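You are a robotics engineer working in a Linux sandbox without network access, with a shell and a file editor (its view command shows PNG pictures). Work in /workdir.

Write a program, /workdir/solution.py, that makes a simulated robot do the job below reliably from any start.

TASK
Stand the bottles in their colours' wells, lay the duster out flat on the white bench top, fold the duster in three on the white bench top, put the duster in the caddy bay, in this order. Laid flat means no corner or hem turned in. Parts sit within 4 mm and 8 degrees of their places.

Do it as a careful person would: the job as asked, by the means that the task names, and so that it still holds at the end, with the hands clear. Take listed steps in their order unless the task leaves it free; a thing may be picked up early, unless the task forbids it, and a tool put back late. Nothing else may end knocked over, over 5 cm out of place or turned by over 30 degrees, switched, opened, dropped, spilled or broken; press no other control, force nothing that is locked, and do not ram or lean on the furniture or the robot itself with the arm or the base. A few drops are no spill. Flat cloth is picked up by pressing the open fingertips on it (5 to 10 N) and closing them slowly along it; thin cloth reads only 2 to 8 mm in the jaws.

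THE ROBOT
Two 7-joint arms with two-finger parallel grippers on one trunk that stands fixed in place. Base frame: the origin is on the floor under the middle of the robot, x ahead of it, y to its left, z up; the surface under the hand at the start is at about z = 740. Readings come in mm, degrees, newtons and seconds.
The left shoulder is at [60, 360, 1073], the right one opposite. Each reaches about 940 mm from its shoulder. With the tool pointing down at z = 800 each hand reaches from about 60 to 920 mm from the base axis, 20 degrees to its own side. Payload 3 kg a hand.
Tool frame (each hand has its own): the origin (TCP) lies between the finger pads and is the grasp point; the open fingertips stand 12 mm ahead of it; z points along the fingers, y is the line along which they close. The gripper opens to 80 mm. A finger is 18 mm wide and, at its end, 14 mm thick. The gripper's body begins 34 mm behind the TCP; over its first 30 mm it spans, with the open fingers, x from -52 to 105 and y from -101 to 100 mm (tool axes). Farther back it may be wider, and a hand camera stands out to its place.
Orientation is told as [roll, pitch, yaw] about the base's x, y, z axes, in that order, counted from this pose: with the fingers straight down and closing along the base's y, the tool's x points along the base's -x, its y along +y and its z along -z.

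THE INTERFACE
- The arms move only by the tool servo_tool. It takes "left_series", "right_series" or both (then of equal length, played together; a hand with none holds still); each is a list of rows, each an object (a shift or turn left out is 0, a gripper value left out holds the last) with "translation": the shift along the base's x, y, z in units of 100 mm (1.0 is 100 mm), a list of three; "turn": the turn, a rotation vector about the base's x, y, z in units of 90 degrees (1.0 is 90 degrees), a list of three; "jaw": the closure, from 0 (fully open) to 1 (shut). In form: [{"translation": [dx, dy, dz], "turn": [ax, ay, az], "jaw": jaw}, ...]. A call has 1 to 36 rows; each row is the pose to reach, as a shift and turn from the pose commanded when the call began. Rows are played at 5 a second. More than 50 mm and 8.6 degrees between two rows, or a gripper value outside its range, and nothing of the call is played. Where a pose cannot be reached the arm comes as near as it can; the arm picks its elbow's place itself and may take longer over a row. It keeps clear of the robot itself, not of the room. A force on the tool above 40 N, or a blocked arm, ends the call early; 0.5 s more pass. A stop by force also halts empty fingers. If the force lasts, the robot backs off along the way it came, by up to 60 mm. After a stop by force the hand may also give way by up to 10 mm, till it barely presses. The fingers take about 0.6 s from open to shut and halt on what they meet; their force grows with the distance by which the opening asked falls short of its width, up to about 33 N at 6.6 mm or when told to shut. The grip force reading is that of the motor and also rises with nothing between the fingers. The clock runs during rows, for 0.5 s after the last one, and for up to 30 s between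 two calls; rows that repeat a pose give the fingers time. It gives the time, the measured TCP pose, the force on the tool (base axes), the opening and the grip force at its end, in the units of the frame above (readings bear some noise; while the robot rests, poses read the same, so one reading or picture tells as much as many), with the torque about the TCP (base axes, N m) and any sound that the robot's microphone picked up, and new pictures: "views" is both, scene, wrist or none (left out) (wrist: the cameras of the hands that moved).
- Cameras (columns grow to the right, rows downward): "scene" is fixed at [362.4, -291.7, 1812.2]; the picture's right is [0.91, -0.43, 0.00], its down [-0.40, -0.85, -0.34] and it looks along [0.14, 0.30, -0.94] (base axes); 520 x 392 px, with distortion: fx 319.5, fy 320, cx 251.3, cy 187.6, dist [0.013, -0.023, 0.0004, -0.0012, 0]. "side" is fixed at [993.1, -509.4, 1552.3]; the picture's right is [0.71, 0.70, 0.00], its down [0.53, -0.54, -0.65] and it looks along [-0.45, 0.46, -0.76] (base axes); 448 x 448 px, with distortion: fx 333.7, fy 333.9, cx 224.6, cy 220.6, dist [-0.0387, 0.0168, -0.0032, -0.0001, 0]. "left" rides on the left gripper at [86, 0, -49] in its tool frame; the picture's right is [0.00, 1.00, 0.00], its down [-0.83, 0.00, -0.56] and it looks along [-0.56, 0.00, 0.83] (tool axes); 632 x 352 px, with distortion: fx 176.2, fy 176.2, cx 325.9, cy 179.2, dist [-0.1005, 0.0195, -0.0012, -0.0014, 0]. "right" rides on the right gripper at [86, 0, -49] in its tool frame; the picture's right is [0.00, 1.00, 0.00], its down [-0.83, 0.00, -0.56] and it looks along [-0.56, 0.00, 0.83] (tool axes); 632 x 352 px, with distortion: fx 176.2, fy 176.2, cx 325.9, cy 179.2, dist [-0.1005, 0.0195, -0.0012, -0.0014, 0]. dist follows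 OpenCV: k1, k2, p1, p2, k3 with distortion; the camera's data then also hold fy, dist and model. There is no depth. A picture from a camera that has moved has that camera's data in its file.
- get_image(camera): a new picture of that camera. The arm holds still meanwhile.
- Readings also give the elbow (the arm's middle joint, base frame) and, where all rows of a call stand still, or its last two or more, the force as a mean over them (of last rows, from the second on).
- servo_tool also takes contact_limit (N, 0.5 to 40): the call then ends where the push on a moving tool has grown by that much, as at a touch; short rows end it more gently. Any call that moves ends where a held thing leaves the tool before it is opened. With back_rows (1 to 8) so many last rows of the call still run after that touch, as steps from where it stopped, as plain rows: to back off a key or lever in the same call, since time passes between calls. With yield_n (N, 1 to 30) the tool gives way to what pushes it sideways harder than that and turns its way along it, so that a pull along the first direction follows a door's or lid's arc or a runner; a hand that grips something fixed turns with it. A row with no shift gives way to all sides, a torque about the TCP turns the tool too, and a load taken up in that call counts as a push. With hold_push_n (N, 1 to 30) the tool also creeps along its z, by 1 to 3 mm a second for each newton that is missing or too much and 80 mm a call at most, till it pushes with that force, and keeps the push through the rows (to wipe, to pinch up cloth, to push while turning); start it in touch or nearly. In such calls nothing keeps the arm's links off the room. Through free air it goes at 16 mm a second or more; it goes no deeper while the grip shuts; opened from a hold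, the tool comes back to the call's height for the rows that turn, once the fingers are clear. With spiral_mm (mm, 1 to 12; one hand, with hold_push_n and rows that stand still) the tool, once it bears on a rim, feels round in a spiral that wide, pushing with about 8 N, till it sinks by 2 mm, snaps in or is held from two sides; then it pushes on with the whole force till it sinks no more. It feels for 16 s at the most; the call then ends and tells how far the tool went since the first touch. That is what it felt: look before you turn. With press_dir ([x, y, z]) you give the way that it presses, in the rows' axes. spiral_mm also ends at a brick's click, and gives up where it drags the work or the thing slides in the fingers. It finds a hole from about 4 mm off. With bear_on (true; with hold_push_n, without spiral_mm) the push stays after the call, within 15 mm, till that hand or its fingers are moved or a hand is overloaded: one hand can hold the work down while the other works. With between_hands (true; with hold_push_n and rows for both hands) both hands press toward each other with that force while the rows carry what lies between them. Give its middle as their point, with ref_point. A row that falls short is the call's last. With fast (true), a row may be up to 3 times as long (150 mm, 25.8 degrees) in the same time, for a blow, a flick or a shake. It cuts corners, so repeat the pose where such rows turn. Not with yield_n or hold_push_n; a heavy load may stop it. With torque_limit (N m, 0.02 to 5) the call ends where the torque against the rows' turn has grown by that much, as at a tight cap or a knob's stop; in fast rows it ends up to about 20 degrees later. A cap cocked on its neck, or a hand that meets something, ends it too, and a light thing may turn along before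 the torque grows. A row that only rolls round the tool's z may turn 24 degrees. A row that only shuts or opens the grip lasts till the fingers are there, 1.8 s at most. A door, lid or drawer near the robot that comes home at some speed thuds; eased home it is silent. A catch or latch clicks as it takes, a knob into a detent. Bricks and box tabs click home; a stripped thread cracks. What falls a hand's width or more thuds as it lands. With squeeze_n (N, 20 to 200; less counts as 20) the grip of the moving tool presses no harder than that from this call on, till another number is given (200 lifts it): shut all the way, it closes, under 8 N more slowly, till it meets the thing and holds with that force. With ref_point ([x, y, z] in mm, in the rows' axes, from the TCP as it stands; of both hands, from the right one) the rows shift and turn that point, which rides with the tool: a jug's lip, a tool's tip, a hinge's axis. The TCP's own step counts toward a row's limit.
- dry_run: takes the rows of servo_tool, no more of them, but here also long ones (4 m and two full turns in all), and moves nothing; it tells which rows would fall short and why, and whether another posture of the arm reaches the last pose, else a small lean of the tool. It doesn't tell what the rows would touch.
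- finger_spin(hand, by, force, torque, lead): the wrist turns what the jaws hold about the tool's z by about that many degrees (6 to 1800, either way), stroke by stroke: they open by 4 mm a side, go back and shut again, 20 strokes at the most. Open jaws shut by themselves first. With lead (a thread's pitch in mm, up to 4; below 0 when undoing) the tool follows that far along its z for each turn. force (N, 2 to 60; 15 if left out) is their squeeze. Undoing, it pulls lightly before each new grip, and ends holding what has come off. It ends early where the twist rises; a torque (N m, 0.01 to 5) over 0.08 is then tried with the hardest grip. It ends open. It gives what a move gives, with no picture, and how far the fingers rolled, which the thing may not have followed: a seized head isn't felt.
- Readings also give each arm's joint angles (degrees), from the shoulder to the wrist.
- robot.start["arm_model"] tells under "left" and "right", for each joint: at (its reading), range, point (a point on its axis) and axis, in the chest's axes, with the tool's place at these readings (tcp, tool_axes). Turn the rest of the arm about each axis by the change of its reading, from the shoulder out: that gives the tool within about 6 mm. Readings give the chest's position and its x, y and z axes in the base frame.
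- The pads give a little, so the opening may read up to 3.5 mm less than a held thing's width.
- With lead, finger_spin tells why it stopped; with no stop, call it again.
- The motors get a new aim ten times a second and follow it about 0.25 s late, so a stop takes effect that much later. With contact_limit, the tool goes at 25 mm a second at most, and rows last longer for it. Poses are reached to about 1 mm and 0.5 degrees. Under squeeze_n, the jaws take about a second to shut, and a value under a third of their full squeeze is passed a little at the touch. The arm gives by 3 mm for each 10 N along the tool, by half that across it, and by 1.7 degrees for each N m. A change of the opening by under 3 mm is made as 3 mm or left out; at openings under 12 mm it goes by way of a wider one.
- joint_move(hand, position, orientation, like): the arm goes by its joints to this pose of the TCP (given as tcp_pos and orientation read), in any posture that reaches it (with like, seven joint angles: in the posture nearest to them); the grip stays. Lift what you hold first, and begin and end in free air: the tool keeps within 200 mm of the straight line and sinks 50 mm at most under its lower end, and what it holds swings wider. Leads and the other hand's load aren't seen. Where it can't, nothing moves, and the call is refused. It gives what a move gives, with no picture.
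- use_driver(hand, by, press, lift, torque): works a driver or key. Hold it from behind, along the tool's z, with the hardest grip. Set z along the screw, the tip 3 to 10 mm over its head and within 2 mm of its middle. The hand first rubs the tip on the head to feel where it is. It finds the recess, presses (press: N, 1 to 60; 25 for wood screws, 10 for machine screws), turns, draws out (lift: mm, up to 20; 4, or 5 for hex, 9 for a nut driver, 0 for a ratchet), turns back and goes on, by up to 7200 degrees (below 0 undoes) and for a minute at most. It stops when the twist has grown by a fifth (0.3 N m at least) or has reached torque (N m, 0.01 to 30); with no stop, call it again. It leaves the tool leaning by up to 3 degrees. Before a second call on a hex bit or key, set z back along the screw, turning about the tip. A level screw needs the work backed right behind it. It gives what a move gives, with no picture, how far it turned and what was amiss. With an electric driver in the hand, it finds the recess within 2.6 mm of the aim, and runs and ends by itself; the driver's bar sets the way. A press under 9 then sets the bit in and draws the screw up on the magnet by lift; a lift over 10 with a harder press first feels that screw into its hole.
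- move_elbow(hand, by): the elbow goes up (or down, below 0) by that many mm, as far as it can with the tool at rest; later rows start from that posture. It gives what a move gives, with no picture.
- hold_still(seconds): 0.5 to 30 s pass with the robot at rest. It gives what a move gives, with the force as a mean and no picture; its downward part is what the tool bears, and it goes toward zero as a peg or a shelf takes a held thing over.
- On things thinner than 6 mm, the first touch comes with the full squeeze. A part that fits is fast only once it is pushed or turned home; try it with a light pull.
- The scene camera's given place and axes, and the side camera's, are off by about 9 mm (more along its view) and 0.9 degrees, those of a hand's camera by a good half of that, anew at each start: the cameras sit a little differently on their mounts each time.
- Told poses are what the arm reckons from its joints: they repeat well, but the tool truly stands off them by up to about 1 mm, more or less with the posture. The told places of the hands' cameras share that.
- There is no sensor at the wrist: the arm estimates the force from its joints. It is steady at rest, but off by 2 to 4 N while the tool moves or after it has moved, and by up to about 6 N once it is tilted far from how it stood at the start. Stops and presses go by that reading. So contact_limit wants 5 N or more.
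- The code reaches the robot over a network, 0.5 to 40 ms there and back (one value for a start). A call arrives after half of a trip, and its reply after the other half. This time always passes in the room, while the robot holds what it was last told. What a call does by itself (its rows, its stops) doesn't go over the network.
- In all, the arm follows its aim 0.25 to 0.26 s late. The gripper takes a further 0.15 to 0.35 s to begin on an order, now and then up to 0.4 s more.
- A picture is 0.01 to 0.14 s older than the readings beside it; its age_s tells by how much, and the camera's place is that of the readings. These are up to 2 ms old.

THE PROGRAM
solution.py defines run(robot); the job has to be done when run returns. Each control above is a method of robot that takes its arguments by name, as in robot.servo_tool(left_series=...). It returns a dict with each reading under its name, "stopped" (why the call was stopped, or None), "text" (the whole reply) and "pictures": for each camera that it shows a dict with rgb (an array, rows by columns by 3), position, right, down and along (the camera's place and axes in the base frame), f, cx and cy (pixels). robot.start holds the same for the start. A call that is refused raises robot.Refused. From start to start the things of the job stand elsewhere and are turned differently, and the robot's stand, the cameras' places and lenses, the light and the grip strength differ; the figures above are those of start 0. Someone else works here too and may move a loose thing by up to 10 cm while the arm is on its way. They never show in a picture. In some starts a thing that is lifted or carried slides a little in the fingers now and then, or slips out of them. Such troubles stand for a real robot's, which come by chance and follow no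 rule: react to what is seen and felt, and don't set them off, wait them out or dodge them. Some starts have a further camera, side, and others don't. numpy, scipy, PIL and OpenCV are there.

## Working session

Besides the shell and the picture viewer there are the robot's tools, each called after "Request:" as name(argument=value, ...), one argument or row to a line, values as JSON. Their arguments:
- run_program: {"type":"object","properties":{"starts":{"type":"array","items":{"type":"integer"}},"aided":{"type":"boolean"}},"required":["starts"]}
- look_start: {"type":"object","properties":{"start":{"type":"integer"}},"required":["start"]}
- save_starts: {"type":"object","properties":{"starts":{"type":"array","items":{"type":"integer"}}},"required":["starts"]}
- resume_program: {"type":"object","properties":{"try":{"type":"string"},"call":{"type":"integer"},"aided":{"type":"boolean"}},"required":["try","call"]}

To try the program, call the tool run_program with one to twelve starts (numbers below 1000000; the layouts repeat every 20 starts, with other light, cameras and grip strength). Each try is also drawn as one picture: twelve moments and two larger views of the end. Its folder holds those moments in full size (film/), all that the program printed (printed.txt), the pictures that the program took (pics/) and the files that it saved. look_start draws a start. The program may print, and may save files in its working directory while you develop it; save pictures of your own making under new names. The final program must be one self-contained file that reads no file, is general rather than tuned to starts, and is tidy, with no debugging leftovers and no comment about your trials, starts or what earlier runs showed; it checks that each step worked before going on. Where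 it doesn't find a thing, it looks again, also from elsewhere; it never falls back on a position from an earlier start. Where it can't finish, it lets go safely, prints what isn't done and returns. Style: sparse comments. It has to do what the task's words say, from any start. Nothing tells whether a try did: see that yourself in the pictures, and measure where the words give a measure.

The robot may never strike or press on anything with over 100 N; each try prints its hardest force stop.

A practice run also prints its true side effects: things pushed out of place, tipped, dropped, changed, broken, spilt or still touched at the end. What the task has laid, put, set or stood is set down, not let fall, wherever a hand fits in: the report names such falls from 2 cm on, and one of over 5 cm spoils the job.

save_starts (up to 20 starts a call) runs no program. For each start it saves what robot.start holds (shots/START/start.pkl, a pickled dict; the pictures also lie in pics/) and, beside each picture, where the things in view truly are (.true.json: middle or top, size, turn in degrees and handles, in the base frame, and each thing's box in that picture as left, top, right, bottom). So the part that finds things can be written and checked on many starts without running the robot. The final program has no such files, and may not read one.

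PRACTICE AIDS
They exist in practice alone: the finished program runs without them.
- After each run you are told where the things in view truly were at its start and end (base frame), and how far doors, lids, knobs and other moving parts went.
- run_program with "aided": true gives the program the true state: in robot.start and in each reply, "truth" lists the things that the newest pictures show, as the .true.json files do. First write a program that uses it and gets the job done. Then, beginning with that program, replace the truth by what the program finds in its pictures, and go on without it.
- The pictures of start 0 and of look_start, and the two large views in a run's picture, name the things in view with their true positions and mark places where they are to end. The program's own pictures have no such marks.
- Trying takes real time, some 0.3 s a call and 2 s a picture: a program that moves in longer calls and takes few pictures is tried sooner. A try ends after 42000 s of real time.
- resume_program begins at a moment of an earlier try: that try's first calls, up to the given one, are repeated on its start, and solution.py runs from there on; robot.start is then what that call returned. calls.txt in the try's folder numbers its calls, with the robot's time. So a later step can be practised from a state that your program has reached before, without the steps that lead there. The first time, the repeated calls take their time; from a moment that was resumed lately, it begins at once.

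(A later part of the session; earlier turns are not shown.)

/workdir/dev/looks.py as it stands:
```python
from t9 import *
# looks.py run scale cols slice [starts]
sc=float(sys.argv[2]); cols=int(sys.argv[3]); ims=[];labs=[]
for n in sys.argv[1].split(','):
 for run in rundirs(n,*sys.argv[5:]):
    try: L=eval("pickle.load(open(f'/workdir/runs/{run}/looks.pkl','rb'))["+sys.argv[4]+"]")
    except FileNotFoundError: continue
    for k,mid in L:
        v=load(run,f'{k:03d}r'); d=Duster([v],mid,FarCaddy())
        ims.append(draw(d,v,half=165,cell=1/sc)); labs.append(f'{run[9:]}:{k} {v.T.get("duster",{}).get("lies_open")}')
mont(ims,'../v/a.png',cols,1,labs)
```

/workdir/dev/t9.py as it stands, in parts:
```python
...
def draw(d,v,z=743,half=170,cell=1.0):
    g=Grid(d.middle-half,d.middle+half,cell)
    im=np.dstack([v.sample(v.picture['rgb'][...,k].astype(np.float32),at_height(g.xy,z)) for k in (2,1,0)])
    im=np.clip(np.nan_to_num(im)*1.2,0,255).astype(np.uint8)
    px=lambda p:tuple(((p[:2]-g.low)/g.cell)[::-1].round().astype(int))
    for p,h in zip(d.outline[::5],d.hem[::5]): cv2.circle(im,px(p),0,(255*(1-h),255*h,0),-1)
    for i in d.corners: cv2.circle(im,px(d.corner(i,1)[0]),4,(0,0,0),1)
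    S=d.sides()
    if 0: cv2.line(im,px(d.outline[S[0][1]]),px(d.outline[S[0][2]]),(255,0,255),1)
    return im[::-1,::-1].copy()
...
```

Request:
run_program(
  starts=[41,43,44,45,46,47,48,49,52,57,58,54],
  aided=true,
)

```text
start 41: the program ran to its end; ended at 434 s after 199 calls; force stops 0; side effects: none; picture: runs/030_start41/film.png
truly, at the start (base frame, mm): glass cleaner bottle middle [575.0, 196.0, 818.0], turned 151.0 degrees; bath cleaner bottle middle [477.0, 352.0, 818.0], turned 158.0 degrees; wood polish bottle middle [572.0, 358.0, 818.0], turned 162.0 degrees; air freshener bottle middle [667.0, 337.0, 818.0], turned 178.0 degrees; duster middle [403.0, 171.0, 755.0], its own corners [[428.0, 177.0, 742.0], [496.0, 93.0, 742.0], [377.0, 67.0, 742.0], [307.0, 194.0, 745.0]], 44% lying open; white bench top top [645.0, 0.0, 740.0], turned -90.0 degrees; caddy bay top [475.0, -263.0, 744.0], turned -90.0 degrees; caddy middle [475.0, -300.0, 767.0], turned -90.0 degrees; caddy leaflet middle [865.0, 61.0, 873.0], turned -100.0 degrees
truly, at the end (base frame, mm): glass cleaner bottle middle [591.0, -373.0, 822.0], turned 153.0 degrees; bath cleaner bottle middle [514.0, -373.0, 822.0], turned 154.0 degrees; wood polish bottle middle [436.0, -372.0, 822.0], turned 162.0 degrees; air freshener bottle middle [360.0, -373.0, 822.0], turned 171.0 degrees; duster middle [459.0, -284.0, 753.0], its own corners [[343.0, -229.0, 775.0], [331.0, -282.0, 764.0], [590.0, -322.0, 758.0], [596.0, -265.0, 762.0]], 35% lying open; white bench top top [645.0, 0.0, 740.0], turned -90.0 degrees; caddy bay top [475.0, -262.0, 744.0], turned -90.0 degrees; caddy middle [475.0, -300.0, 767.0], turned -90.0 degrees
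seated [1, 1, 1, 1] calls 103 real 258
L104 206x183 o=0.46/0.44 nc=3; DRAG L119 258x210 o=0.65/0.64 nc=4; FLIP L134 270x223 o=0.88/0.85 nc=4; SAME L149 270x248 o=1.00/0.98 nc=4; FLIP L164 271x250 o=1.01/0.99 nc=4; FOLD L175 277x162 o=0.66/0.65 nc=4; FOLD L186 286x86 o=0.35/0.35 nc=4; [-15.5 -22.4] <D mid[ 459.7 -284.8] 285x92 ax174 open=0.363 nc=4 hem=0.54>
real 854

start 43: the program ran to its end; ended at 591 s after 305 calls; force stops 1, the hardest at 40 N; side effects: none; picture: runs/030_start43/film.png
truly, at the start (base frame, mm): glass cleaner bottle middle [555.0, 366.0, 818.0], turned 119.0 degrees; bath cleaner bottle middle [463.0, 292.0, 818.0], turned 82.0 degrees; wood polish bottle middle [276.0, 349.0, 818.0], turned 154.0 degrees; air freshener bottle middle [640.0, 155.0, 818.0], turned -7.0 degrees; duster middle [385.0, 106.0, 755.0], its own corners [[400.0, 152.0, 742.0], [493.0, 65.0, 742.0], [396.0, -5.0, 759.0], [280.0, 101.0, 750.0]], 41% lying open; white bench top top [595.0, -100.0, 740.0], turned -90.0 degrees; caddy bay top [425.0, -363.0, 744.0], turned -90.0 degrees; caddy leaflet middle [768.0, -122.0, 873.0], turned -101.0 degrees
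truly, at the end (base frame, mm): glass cleaner bottle middle [541.0, -473.0, 822.0], turned 117.0 degrees; bath cleaner bottle middle [463.0, -474.0, 822.0], turned 81.0 degrees; wood polish bottle middle [387.0, -474.0, 822.0], turned 154.0 degrees; air freshener bottle middle [248.0, -213.0, 764.0], turned -90.0 degrees; duster middle [413.0, -374.0, 757.0], its own corners [[545.0, -359.0, 752.0], [534.0, -392.0, 756.0], [289.0, -381.0, 766.0], [316.0, -335.0, 774.0]], 30% lying open; white bench top top [595.0, -100.0, 740.0], turned -90.0 degrees; caddy bay top [425.0, -363.0, 744.0], turned -90.0 degrees; caddy middle [425.0, -400.0, 767.0], turned -90.0 degrees
seated [1, 1, 0, 1] calls 222 real 479
L223 200x185 o=0.43/0.41 nc=3; DRAG L238 257x215 o=0.63/0.62 nc=3; FLIP L254 273x222 o=0.89/0.87 nc=4; SAME L268 272x245 o=0.98/0.97 nc=4; FOLD L279 281x159 o=0.65/0.64 nc=4; FOLD L290 290x86 o=0.34/0.34 nc=4; [ -8.4 -10.9] <D mid[ 416.6 -375.1] 275x86 ax172 open=0.311 nc=4 hem=0.36>
real 976

start 44: the program ran to its end; ended at 460 s after 239 calls; force stops 1, the hardest at 42 N; side effects: none; picture: runs/030_start44/film.png
truly, at the start (base frame, mm): glass cleaner bottle middle [560.0, 253.0, 818.0], turned 144.0 degrees; bath cleaner bottle middle [679.0, 150.0, 818.0], turned -29.0 degrees; wood polish bottle middle [772.0, 218.0, 818.0], turned 73.0 degrees; air freshener bottle middle [655.0, 430.0, 818.0], turned 36.0 degrees; duster middle [534.0, 66.0, 754.0], its own corners [[572.0, 70.0, 742.0], [622.0, -21.0, 742.0], [483.0, -46.0, 744.0], [437.0, 151.0, 742.0]], 49% lying open; white bench top top [745.0, -100.0, 740.0], turned -90.0 degrees; caddy bay top [575.0, -363.0, 744.0], turned -90.0 degrees; caddy middle [575.0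, -400.0, 767.0], turned -90.0 degrees
truly, at the end (base frame, mm): glass cleaner bottle middle [691.0, -473.0, 822.0], turned 144.0 degrees; bath cleaner bottle middle [613.0, -473.0, 822.0], turned -27.0 degrees; wood polish bottle middle [536.0, -474.0, 822.0], turned 72.0 degrees; air freshener bottle middle [458.0, -474.0, 822.0], turned 35.0 degrees; duster middle [602.0, -16.0, 745.0], its own corners [[705.0, -139.0, 747.0], [500.0, -152.0, 746.0], [511.0, 43.0, 742.0], [678.0, 111.0, 763.0]], 80% lying open; white bench top top [745.0, -100.0, 740.0], turned -90.0 degrees; caddy bay top [575.0, -363.0, 744.0], turned -90.0 degrees; caddy leaflet middle [923.0, -42.0, 873.0], turned -89.0 degrees; caddy middle [575.0, -400.0, 767.0], turned -90.0 degrees
seated [1, 1, 1, 1] calls 116 real 282
L117 216x208 o=0.50/0.49 nc=3; FLIP !! Retry  in carry:1121 call 124
L131 217x216 o=0.52/0.51 nc=3; FLIP L147 255x239 o=0.83/0.82 nc=4; DRAG L164 253x241 o=0.83/0.81 nc=4; DRAG L179 251x247 o=0.84/0.82 nc=4; FLIP L195 273x227 o=0.80/0.77 nc=4; DRAG L212 263x225 o=0.78/0.74 nc=4; DRAG L229 253x225 o=0.76/0.75 nc=4; DRAG !! Failed the duster could not be laid flat in lay_flat:1221 call 239
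failed the duster could not be laid flat
real 775

start 45: the program ran to its end; ended at 621 s after 274 calls; force stops 0; side effects: none; picture: runs/030_start45/film.png
truly, at the start (base frame, mm): glass cleaner bottle middle [846.0, 174.0, 818.0], turned 12.0 degrees; bath cleaner bottle middle [736.0, 193.0, 818.0], turned -5.0 degrees; wood polish bottle middle [820.0, 306.0, 818.0], turned 50.0 degrees; air freshener bottle middle [554.0, 375.0, 818.0], turned 136.0 degrees; duster middle [498.0, 157.0, 755.0], its own corners [[524.0, 152.0, 742.0], [591.0, 76.0, 742.0], [441.0, 40.0, 742.0], [390.0, 212.0, 748.0]], 46% lying open; white bench top top [745.0, -50.0, 740.0], turned -90.0 degrees; caddy bay top [575.0, -313.0, 744.0], turned -90.0 degrees; caddy middle [575.0, -350.0, 767.0], turned -90.0 degrees
truly, at the end (base frame, mm): glass cleaner bottle middle [691.0, -424.0, 822.0], turned 14.0 degrees; bath cleaner bottle middle [613.0, -424.0, 822.0], turned -9.0 degrees; wood polish bottle middle [536.0, -424.0, 822.0], turned 45.0 degrees; air freshener bottle middle [458.0, -424.0, 822.0], turned 135.0 degrees; duster middle [560.0, -317.0, 753.0], its own corners [[429.0, -337.0, 754.0], [452.0, -274.0, 773.0], [692.0, -286.0, 756.0], [683.0, -335.0, 760.0]], 33% lying open; white bench top top [745.0, -50.0, 740.0], turned -90.0 degrees; caddy bay top [575.0, -313.0, 744.0], turned -90.0 degrees; caddy middle [575.0, -350.0, 767.0], turned -90.0 degrees
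#60 t=121.7 r10 [ 461.4 -183.5  936.2][-0.  0. -0.] F[-1. -1. -0.] w=0.0 q3=19 SLIP
!! Retry  in shift:881 call 60
!! Retry  in stand_up:980 call 70
!! Retry  in stand_up:980 call 80
!! Retry  in stand_up:980 call 90
#104 t=239.7 r10 [ 461.2 -212.   943.3][ 0. -0.  0.] F[-1.  0. -0.] w=0.0 q3=28 SLIP
!! Retry  in shift:881 call 104
seated [1, 1, 1, 1] calls 195 real 531
L196 207x201 o=0.47/0.46 nc=3; DRAG L210 260x244 o=0.75/0.74 nc=4; FLIP L225 283x251 o=0.94/0.91 nc=4; SAME L239 271x250 o=0.99/0.96 nc=4; FOLD L251 285x170 o=0.68/0.66 nc=4; FOLD L261 294x88 o=0.36/0.35 nc=4; [-11.5  -4.3] <D mid[ 562.9 -317.1] 276x98 ax0 open=0.349 nc=5 hem=0.46>
real 952

start 46: the program ran to its end; ended at 434 s after 182 calls; force stops 0; side effects: none; picture: runs/030_start46/film.png
truly, at the start (base frame, mm): glass cleaner bottle middle [374.0, 302.0, 818.0], turned -76.0 degrees; bath cleaner bottle middle [570.0, 158.0, 818.0], turned -136.0 degrees; wood polish bottle middle [755.0, 327.0, 818.0], turned -61.0 degrees; air freshener bottle middle [491.0, 305.0, 818.0], turned -178.0 degrees; duster middle [395.0, 160.0, 757.0], its own corners [[417.0, 168.0, 742.0], [485.0, 80.0, 742.0], [358.0, 66.0, 743.0], [295.0, 215.0, 748.0]], 43% lying open; white bench top top [645.0, -50.0, 740.0], turned -90.0 degrees; caddy bay top [475.0, -313.0, 744.0], turned -90.0 degrees; caddy middle [475.0, -350.0, 767.0], turned -90.0 degrees
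truly, at the end (base frame, mm): glass cleaner bottle middle [591.0, -424.0, 822.0], turned -78.0 degrees; bath cleaner bottle middle [513.0, -424.0, 822.0], turned -135.0 degrees; wood polish bottle middle [436.0, -423.0, 822.0], turned -62.0 degrees; air freshener bottle middle [359.0, -425.0, 822.0], turned -178.0 degrees; duster middle [463.0, -334.0, 751.0], its own corners [[334.0, -281.0, 770.0], [339.0, -346.0, 756.0], [600.0, -374.0, 759.0], [592.0, -310.0, 771.0]], 35% lying open; white bench top top [645.0, -50.0, 740.0], turned -90.0 degrees; caddy bay top [475.0, -313.0, 744.0], turned -90.0 degrees; caddy middle [475.0, -350.0, 767.0], turned -90.0 degrees
seated [1, 1, 1, 1] calls 82 real 207
L83 206x176 o=0.44/0.43 nc=3; DRAG L98 261x244 o=0.73/0.71 nc=4; FLIP L113 270x226 o=0.90/0.89 nc=4; SAME L127 273x247 o=0.98/0.97 nc=4; SMOOTH L134 273x248 o=1.00/0.99 nc=4; FLIP L148 270x249 o=1.00/0.99 nc=4; FOLD L158 277x168 o=0.68/0.66 nc=4; FOLD L168 287x86 o=0.36/0.35 nc=4; [-12.5 -21. ] <D mid[ 462.7 -334.5] 290x92 ax173 open=0.360 nc=4 hem=0.54>
real 837

start 47: the program ran to its end; ended at 488 s after 220 calls; force stops 0; side effects: none; picture: runs/030_start47/film.png
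truly, at the start (base frame, mm): glass cleaner bottle middle [438.0, 410.0, 818.0], turned -13.0 degrees; bath cleaner bottle middle [643.0, 189.0, 818.0], turned -6.0 degrees; wood polish bottle middle [559.0, 279.0, 818.0], turned 169.0 degrees; air freshener bottle middle [523.0, 370.0, 818.0], turned 148.0 degrees; duster middle [409.0, 160.0, 755.0], its own corners [[436.0, 164.0, 742.0], [506.0, 81.0, 742.0], [346.0, 51.0, 742.0], [302.0, 247.0, 742.0]], 49% lying open; white bench top top [645.0, 0.0, 740.0], turned -90.0 degrees; caddy bay top [475.0, -263.0, 744.0], turned -90.0 degrees; caddy middle [475.0, -300.0, 767.0], turned -90.0 degrees
truly, at the end (base frame, mm): glass cleaner bottle middle [592.0, -374.0, 822.0], turned -9.0 degrees; bath cleaner bottle middle [514.0, -373.0, 822.0], turned -9.0 degrees; wood polish bottle middle [436.0, -374.0, 822.0], turned 171.0 degrees; air freshener bottle middle [359.0, -374.0, 822.0], turned 153.0 degrees; duster middle [490.0, 68.0, 743.0], its own corners [[595.0, 206.0, 742.0], [364.0, 194.0, 746.0], [374.0, -72.0, 743.0], [616.0, -54.0, 745.0]], 98% lying open; white bench top top [645.0, 0.0, 740.0], turned -90.0 degrees; caddy bay top [475.0, -263.0, 744.0], turned -90.0 degrees; caddy leaflet middle [847.0, 65.0, 873.0], turned -102.0 degrees; caddy middle [475.0, -300.0, 767.0], turned -90.0 degrees
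seated [1, 1, 1, 1] calls 115 real 271
L116 222x202 o=0.49/0.49 nc=4; DRAG L133 259x243 o=0.73/0.71 nc=3; FLIP !! Retry  in carry:1121 call 139
L145 263x238 o=0.72/0.71 nc=3; FLIP !! Retry  in carry:1121 call 151
L157 263x236 o=0.72/0.71 nc=3; FLIP !! Retry  in carry:1121 call 164
L170 265x236 o=0.72/0.72 nc=3; FLIP !! Retry  in carry:1121 call 176
L182 261x235 o=0.72/0.72 nc=3; FLIP !! Retry  in carry:1121 call 189
L194 261x236 o=0.72/0.72 nc=3; FLIP L208 270x212 o=0.85/0.83 nc=4; SAME !! Failed the duster could not be laid flat in lay_flat:1221 call 220
failed the duster could not be laid flat
real 814

start 48: the program ran to its end; ended at 529 s after 266 calls; force stops 0; side effects: none; picture: runs/030_start48/film.png
truly, at the start (base frame, mm): glass cleaner bottle middle [546.0, 294.0, 818.0], turned -12.0 degrees; bath cleaner bottle middle [801.0, 349.0, 818.0], turned -156.0 degrees; wood polish bottle middle [567.0, 383.0, 818.0], turned 20.0 degrees; air freshener bottle middle [677.0, 252.0, 818.0], turned 51.0 degrees; duster middle [573.0, 108.0, 755.0], its own corners [[589.0, 142.0, 742.0], [671.0, 48.0, 742.0], [567.0, -18.0, 742.0], [459.0, 121.0, 748.0]], 44% lying open; white bench top top [795.0, -100.0, 740.0], turned -90.0 degrees; caddy bay top [625.0, -363.0, 744.0], turned -90.0 degrees; caddy middle [625.0, -400.0, 767.0], turned -90.0 degrees
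truly, at the end (base frame, mm): glass cleaner bottle middle [741.0, -473.0, 822.0], turned -9.0 degrees; bath cleaner bottle middle [664.0, -473.0, 822.0], turned -153.0 degrees; wood polish bottle middle [587.0, -473.0, 822.0], turned 25.0 degrees; air freshener bottle middle [510.0, -474.0, 822.0], turned 45.0 degrees; duster middle [631.0, 2.0, 744.0], its own corners [[718.0, -123.0, 760.0], [569.0, -132.0, 742.0], [554.0, 131.0, 742.0], [712.0, 126.0, 757.0]], 79% lying open; white bench top top [795.0, -100.0, 740.0], turned -90.0 degrees; caddy bay top [625.0, -362.0, 744.0], turned -90.0 degrees; caddy leaflet middle [1016.0, -62.0, 873.0], turned -94.0 degrees; caddy middle [625.0, -400.0, 767.0], turned -90.0 degrees
#70 t=142.8 r10 [ 509.4 -384.5  942.4][0. 0. 0.] F[-2. -1.  1.] w=0.0 q3=7 SLIP
!! Retry  in shift:881 call 70
seated [1, 1, 1, 1] calls 139 real 362
L140 198x192 o=0.44/0.43 nc=3; DRAG L153 260x218 o=0.69/0.68 nc=4; FLIP L169 281x224 o=0.89/0.88 nc=4; SAME L184 274x244 o=0.95/0.93 nc=4; FLIP L200 279x200 o=0.80/0.81 nc=4; DRAG L219 275x199 o=0.79/0.78 nc=4; DRAG L236 275x198 o=0.79/0.79 nc=4; DRAG L254 274x196 o=0.78/0.79 nc=4; DRAG !! Failed the duster could not be laid flat in lay_flat:1221 call 266
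failed the duster could not be laid flat
real 899

start 49: the program ran to its end; ended at 569 s after 257 calls; force stops 0; side effects: none; picture: runs/030_start49/film.png
truly, at the start (base frame, mm): glass cleaner bottle middle [586.0, -53.0, 818.0], turned -8.0 degrees; bath cleaner bottle middle [655.0, 85.0, 818.0], turned -100.0 degrees; wood polish bottle middle [423.0, 304.0, 818.0], turned 22.0 degrees; air freshener bottle middle [597.0, 226.0, 818.0], turned -107.0 degrees; duster middle [386.0, 21.0, 756.0], its own corners [[416.0, 23.0, 745.0], [482.0, -56.0, 742.0], [348.0, -88.0, 742.0], [286.0, 74.0, 748.0]], 45% lying open; white bench top top [645.0, -150.0, 740.0], turned -90.0 degrees; caddy bay top [475.0, -413.0, 744.0], turned -90.0 degrees; caddy middle [475.0, -450.0, 767.0], turned -90.0 degrees; caddy leaflet middle [846.0, -229.0, 873.0], turned -90.0 degrees
truly, at the end (base frame, mm): glass cleaner bottle middle [590.0, -527.0, 822.0], turned -9.0 degrees; bath cleaner bottle middle [513.0, -526.0, 822.0], turned -99.0 degrees; wood polish bottle middle [436.0, -525.0, 822.0], turned 160.0 degrees; air freshener bottle middle [358.0, -526.0, 822.0], turned -109.0 degrees; duster middle [487.0, 10.0, 747.0], its own corners [[559.0, -55.0, 756.0], [556.0, 78.0, 765.0], [365.0, 90.0, 764.0], [398.0, -76.0, 745.0]], 65% lying open; white bench top top [645.0, -150.0, 740.0], turned -90.0 degrees; caddy bay top [475.0, -415.0, 744.0], turned -91.0 degrees; caddy leaflet middle [846.0, -229.0, 873.0], turned -90.0 degrees; caddy middle [475.0, -452.0, 767.0], turned -91.0 degrees
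#58 t=116.3 r23 [539.9  64.9 887. ][ 0. -0.  0.] F[-1.  2. -0.] w=0.0 q3=17 SLIP
!! Retry  in shift:881 call 58
#131 t=282.6 r5 [ 359.2 -514.5  939.9][ 0. -0.  0.] F[-1.  2.  0.] w=11.4 q3=-6 SLIP
!! Retry  in shift:881 call 131
seated [1, 1, 1, 1] calls 152 real 415
L153 219x188 o=0.47/0.45 nc=3; DRAG L164 260x237 o=0.70/0.69 nc=4; FLIP L178 273x226 o=0.90/0.9 nc=4; SAME !! Retry  in carry:1121 call 184
L189 275x222 o=0.88/0.87 nc=4; FLIP L204 273x199 o=0.79/0.79 nc=4; DRAG L218 273x191 o=0.76/0.76 nc=4; DRAG !! Retry  in carry:1121 call 225
L229 273x190 o=0.76/0.76 nc=4; FLIP #237 t=521.2 l2 [561.3  96.9 766.8][-169.   -0.    0.] F[ 0. -0.  1.] w=7.8 q3=-112 r2 [413.2  67.5 766.6][2. 0. 0.] F[ 1.  2. -0.] w=0.0 q3=7 SLIP
!! Retry  in carry:1121 call 237
L244 267x196 o=0.77/0.78 nc=4; FLIP !! Failed the duster could not be laid flat in lay_flat:1221 call 257
failed the duster could not be laid flat
real 897

start 52: the program ran to its end; ended at 525 s after 217 calls; force stops 0; side effects: none; picture: runs/030_start52/film.png
truly, at the start (base frame, mm): glass cleaner bottle middle [539.0, 233.0, 818.0], turned 73.0 degrees; bath cleaner bottle middle [606.0, 44.0, 818.0], turned 46.0 degrees; wood polish bottle middle [375.0, 305.0, 818.0], turned 122.0 degrees; air freshener bottle middle [736.0, 241.0, 818.0], turned -145.0 degrees; duster middle [506.0, -7.0, 756.0], its own corners [[508.0, 12.0, 742.0], [612.0, -66.0, 745.0], [427.0, -116.0, 742.0], [422.0, 40.0, 751.0]], 44% lying open; white bench top top [695.0, -150.0, 740.0], turned -90.0 degrees; caddy bay top [525.0, -413.0, 744.0], turned -90.0 degrees; caddy middle [525.0, -450.0, 767.0], turned -90.0 degrees
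truly, at the end (base frame, mm): glass cleaner bottle middle [641.0, -524.0, 822.0], turned 74.0 degrees; bath cleaner bottle middle [563.0, -523.0, 822.0], turned 45.0 degrees; wood polish bottle middle [486.0, -524.0, 822.0], turned 119.0 degrees; air freshener bottle middle [409.0, -524.0, 822.0], turned -149.0 degrees; duster middle [509.0, -415.0, 751.0], its own corners [[647.0, -392.0, 765.0], [640.0, -438.0, 761.0], [379.0, -445.0, 752.0], [385.0, -389.0, 761.0]], 35% lying open; white bench top top [695.0, -150.0, 740.0], turned -90.0 degrees; caddy bay top [525.0, -413.0, 744.0], turned -90.0 degrees; caddy middle [525.0, -450.0, 767.0], turned -90.0 degrees
seated [1, 1, 1, 1] calls 97 real 246
L98 209x183 o=0.45/0.44 nc=3; FLIP L113 271x226 o=0.89/0.89 nc=4; SAME L128 271x245 o=0.98/0.99 nc=4; SMOOTH L134 275x247 o=0.99/0.99 nc=4; FLIP L149 270x222 o=0.87/0.87 nc=4; SAME L164 270x245 o=0.97/0.97 nc=4; SMOOTH L170 275x245 o=0.99/0.99 nc=4; FLIP L184 274x248 o=1.00/0.98 nc=4; FOLD L194 277x161 o=0.66/0.65 nc=4; FOLD L204 284x89 o=0.37/0.37 nc=4; [-11.5   1.1] <D mid[ 513.3 -412.4] 279x94 ax1 open=0.361 nc=5 hem=0.24>
real 1018

start 57: the program ran to its end; ended at 498 s after 224 calls; force stops 0; side effects: none; picture: runs/030_start57/film.png
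truly, at the start (base frame, mm): glass cleaner bottle middle [484.0, 456.0, 818.0], turned -68.0 degrees; bath cleaner bottle middle [737.0, 263.0, 818.0], turned 115.0 degrees; wood polish bottle middle [624.0, 288.0, 818.0], turned 175.0 degrees; air freshener bottle middle [715.0, 360.0, 818.0], turned -178.0 degrees; duster middle [522.0, 130.0, 756.0], its own corners [[556.0, 141.0, 742.0], [620.0, 51.0, 742.0], [473.0, 20.0, 763.0], [423.0, 191.0, 742.0]], 45% lying open; white bench top top [695.0, -50.0, 740.0], turned -90.0 degrees; caddy bay top [525.0, -313.0, 744.0], turned -90.0 degrees; address label middle [485.0, 925.0, 815.0], turned -90.0 degrees; label feeder middle [511.0, 925.0, 777.0], turned -90.0 degrees
truly, at the end (base frame, mm): glass cleaner bottle middle [641.0, -424.0, 822.0], turned -67.0 degrees; bath cleaner bottle middle [564.0, -423.0, 822.0], turned 118.0 degrees; wood polish bottle middle [487.0, -423.0, 822.0], turned 172.0 degrees; air freshener bottle middle [409.0, -424.0, 822.0], turned -178.0 degrees; duster middle [533.0, 9.0, 745.0], its own corners [[505.0, -133.0, 752.0], [618.0, -104.0, 751.0], [573.0, 155.0, 742.0], [434.0, 104.0, 746.0]], 71% lying open; white bench top top [695.0, -50.0, 740.0], turned -90.0 degrees; caddy bay top [525.0, -313.0, 744.0], turned -90.0 degrees; caddy leaflet middle [849.0, -166.0, 873.0], turned -97.0 degrees; caddy middle [525.0, -350.0, 767.0], turned -90.0 degrees
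!! Retry  in shift:881 call 27
seated [1, 1, 1, 1] calls 122 real 287
L123 212x197 o=0.47/0.45 nc=3; DRAG L137 256x227 o=0.68/0.66 nc=3; FLIP L151 275x226 o=0.90/0.89 nc=4; SAME L165 273x245 o=0.99/0.98 nc=4; SMOOTH L171 275x249 o=1.00/0.99 nc=4; FLIP L185 277x219 o=0.87/0.85 nc=4; FLIP L200 276x190 o=0.76/0.75 nc=4; DRAG L214 277x186 o=0.73/0.72 nc=4; DRAG !! Failed the duster could not be laid flat in lay_flat:1221 call 224
failed the duster could not be laid flat
real 830

start 58: the program ran to its end; ended at 860 s after 478 calls; force stops 0; side effects: none; picture: runs/030_start58/film.png
truly, at the start (base frame, mm): glass cleaner bottle middle [457.0, 200.0, 818.0], turned -142.0 degrees; bath cleaner bottle middle [670.0, 401.0, 818.0], turned -149.0 degrees; wood polish bottle middle [527.0, 292.0, 818.0], turned 136.0 degrees; air freshener bottle middle [653.0, 237.0, 818.0], turned 63.0 degrees; duster middle [353.0, 86.0, 753.0], its own corners [[397.0, 83.0, 743.0], [440.0, -5.0, 742.0], [279.0, -34.0, 742.0], [263.0, 164.0, 742.0]], 52% lying open; white bench top top [595.0, -100.0, 740.0], turned -90.0 degrees; caddy bay top [425.0, -363.0, 744.0], turned -90.0 degrees; caddy leaflet middle [747.0, -106.0, 873.0], turned -104.0 degrees; caddy middle [425.0, -400.0, 767.0], turned -90.0 degrees
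truly, at the end (base frame, mm): glass cleaner bottle middle [540.0, -474.0, 822.0], turned -137.0 degrees; bath cleaner bottle middle [463.0, -475.0, 822.0], turned -153.0 degrees; wood polish bottle middle [561.0, -215.0, 763.0], turned 30.0 degrees; air freshener bottle middle [254.0, -244.0, 764.0], turned 108.0 degrees; duster middle [513.0, 25.0, 749.0], its own corners [[368.0, 57.0, 743.0], [543.0, -64.0, 742.0], [639.0, 97.0, 744.0], [589.0, 97.0, 754.0]], 59% lying open; white bench top top [595.0, -100.0, 740.0], turned -90.0 degrees; caddy bay top [425.0, -364.0, 744.0], turned -90.0 degrees; caddy middle [425.0, -401.0, 767.0], turned -90.0 degrees; caddy leaflet middle [760.0, -108.0, 873.0], turned -103.0 degrees
#48 t=98.6 r19 [ 387.7 -232.2  886.6][0. 0. 0.] F[ 0. -1. -0.] w=0.0 q3=27 SLIP
!! Retry  in shift:881 call 48
seated [1, 0, 0, 1] calls 370 real 771
L371 221x209 o=0.53/0.52 nc=4; DRAG L385 259x236 o=0.75/0.74 nc=3; DRAG L396 259x239 o=0.75/0.74 nc=3; DRAG L409 257x239 o=0.75/0.74 nc=3; DRAG L422 241x240 o=0.73/0.71 nc=3; FLIP L438 252x241 o=0.87/0.86 nc=4; SAME #447 t=793.6 l10 [ 614.5  112.7 1019.7][-90.   0.   0.] F[-0. -1. -1.] w=3.6 q3=-2 r10 [ 614.8 -112.7 1020.3][90.  0.  0.] F[-0. -1. -1.] w=1.0 q3=-10 SLIP
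!! Retry  in carry:1121 call 448
L455 303x140 o=0.39/0.39 nc=4; DRAG L468 241x231 o=0.59/0.58 nc=3; DRAG !! Retry  in carry:1121 call 476
!! Failed the duster could not be laid flat in lay_flat:1221 call 478
failed the duster could not be laid flat
real 1201

start 54: the program ran to its end; ended at 444 s after 195 calls; force stops 0; side effects: none; picture: runs/030_start54/film.png
truly, at the start (base frame, mm): glass cleaner bottle middle [567.0, 467.0, 818.0], turned 15.0 degrees; bath cleaner bottle middle [678.0, 294.0, 818.0], turned 91.0 degrees; wood polish bottle middle [825.0, 348.0, 818.0], turned 26.0 degrees; air freshener bottle middle [443.0, 402.0, 818.0], turned 13.0 degrees; duster middle [450.0, 167.0, 757.0], its own corners [[473.0, 179.0, 743.0], [548.0, 95.0, 742.0], [421.0, 68.0, 745.0], [361.0, 220.0, 748.0]], 41% lying open; white bench top top [695.0, 0.0, 740.0], turned -90.0 degrees; caddy bay top [525.0, -263.0, 744.0], turned -90.0 degrees; caddy middle [525.0, -300.0, 767.0], turned -90.0 degrees; caddy leaflet middle [899.0, 48.0, 873.0], turned -104.0 degrees
truly, at the end (base frame, mm): glass cleaner bottle middle [641.0, -373.0, 822.0], turned 10.0 degrees; bath cleaner bottle middle [563.0, -374.0, 822.0], turned 91.0 degrees; wood polish bottle middle [487.0, -374.0, 822.0], turned 27.0 degrees; air freshener bottle middle [409.0, -375.0, 822.0], turned 9.0 degrees; duster middle [520.0, -263.0, 756.0], its own corners [[654.0, -217.0, 751.0], [630.0, -231.0, 746.0], [389.0, -287.0, 760.0], [400.0, -222.0, 754.0]], 34% lying open; white bench top top [695.0, 0.0, 740.0], turned -90.0 degrees; caddy bay top [525.0, -263.0, 744.0], turned -90.0 degrees; caddy middle [525.0, -300.0, 767.0], turned -90.0 degrees
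seated [1, 1, 1, 1] calls 114 real 282
L115 210x176 o=0.43/0.41 nc=3; DRAG L129 259x241 o=0.71/0.71 nc=3; FLIP L144 270x225 o=0.89/0.89 nc=4; SAME L159 272x245 o=0.99/0.98 nc=4; FOLD L170 285x158 o=0.63/0.62 nc=4; FOLD L181 297x90 o=0.37/0.35 nc=4; [-3.3  7.5] <D mid[ 522.1 -256.1] 276x90 ax2 open=0.342 nc=4 hem=0.50>
real 807
```

```bash
cd /workdir/dev; sed -i 's/for p,h in zip(d.outline\[::5\],d.hem\[::5\]): cv2.circle(im,px(p),0,(255\*(1-h),255\*h,0),-1)/for p in d.outline[d.creases()]: cv2.circle(im,px(p),1,(255,0,0),-1)/' t9.py; python looks.py 30 0.7 6 1:7 44 48 49 52 57
```

```text
(no output)
```

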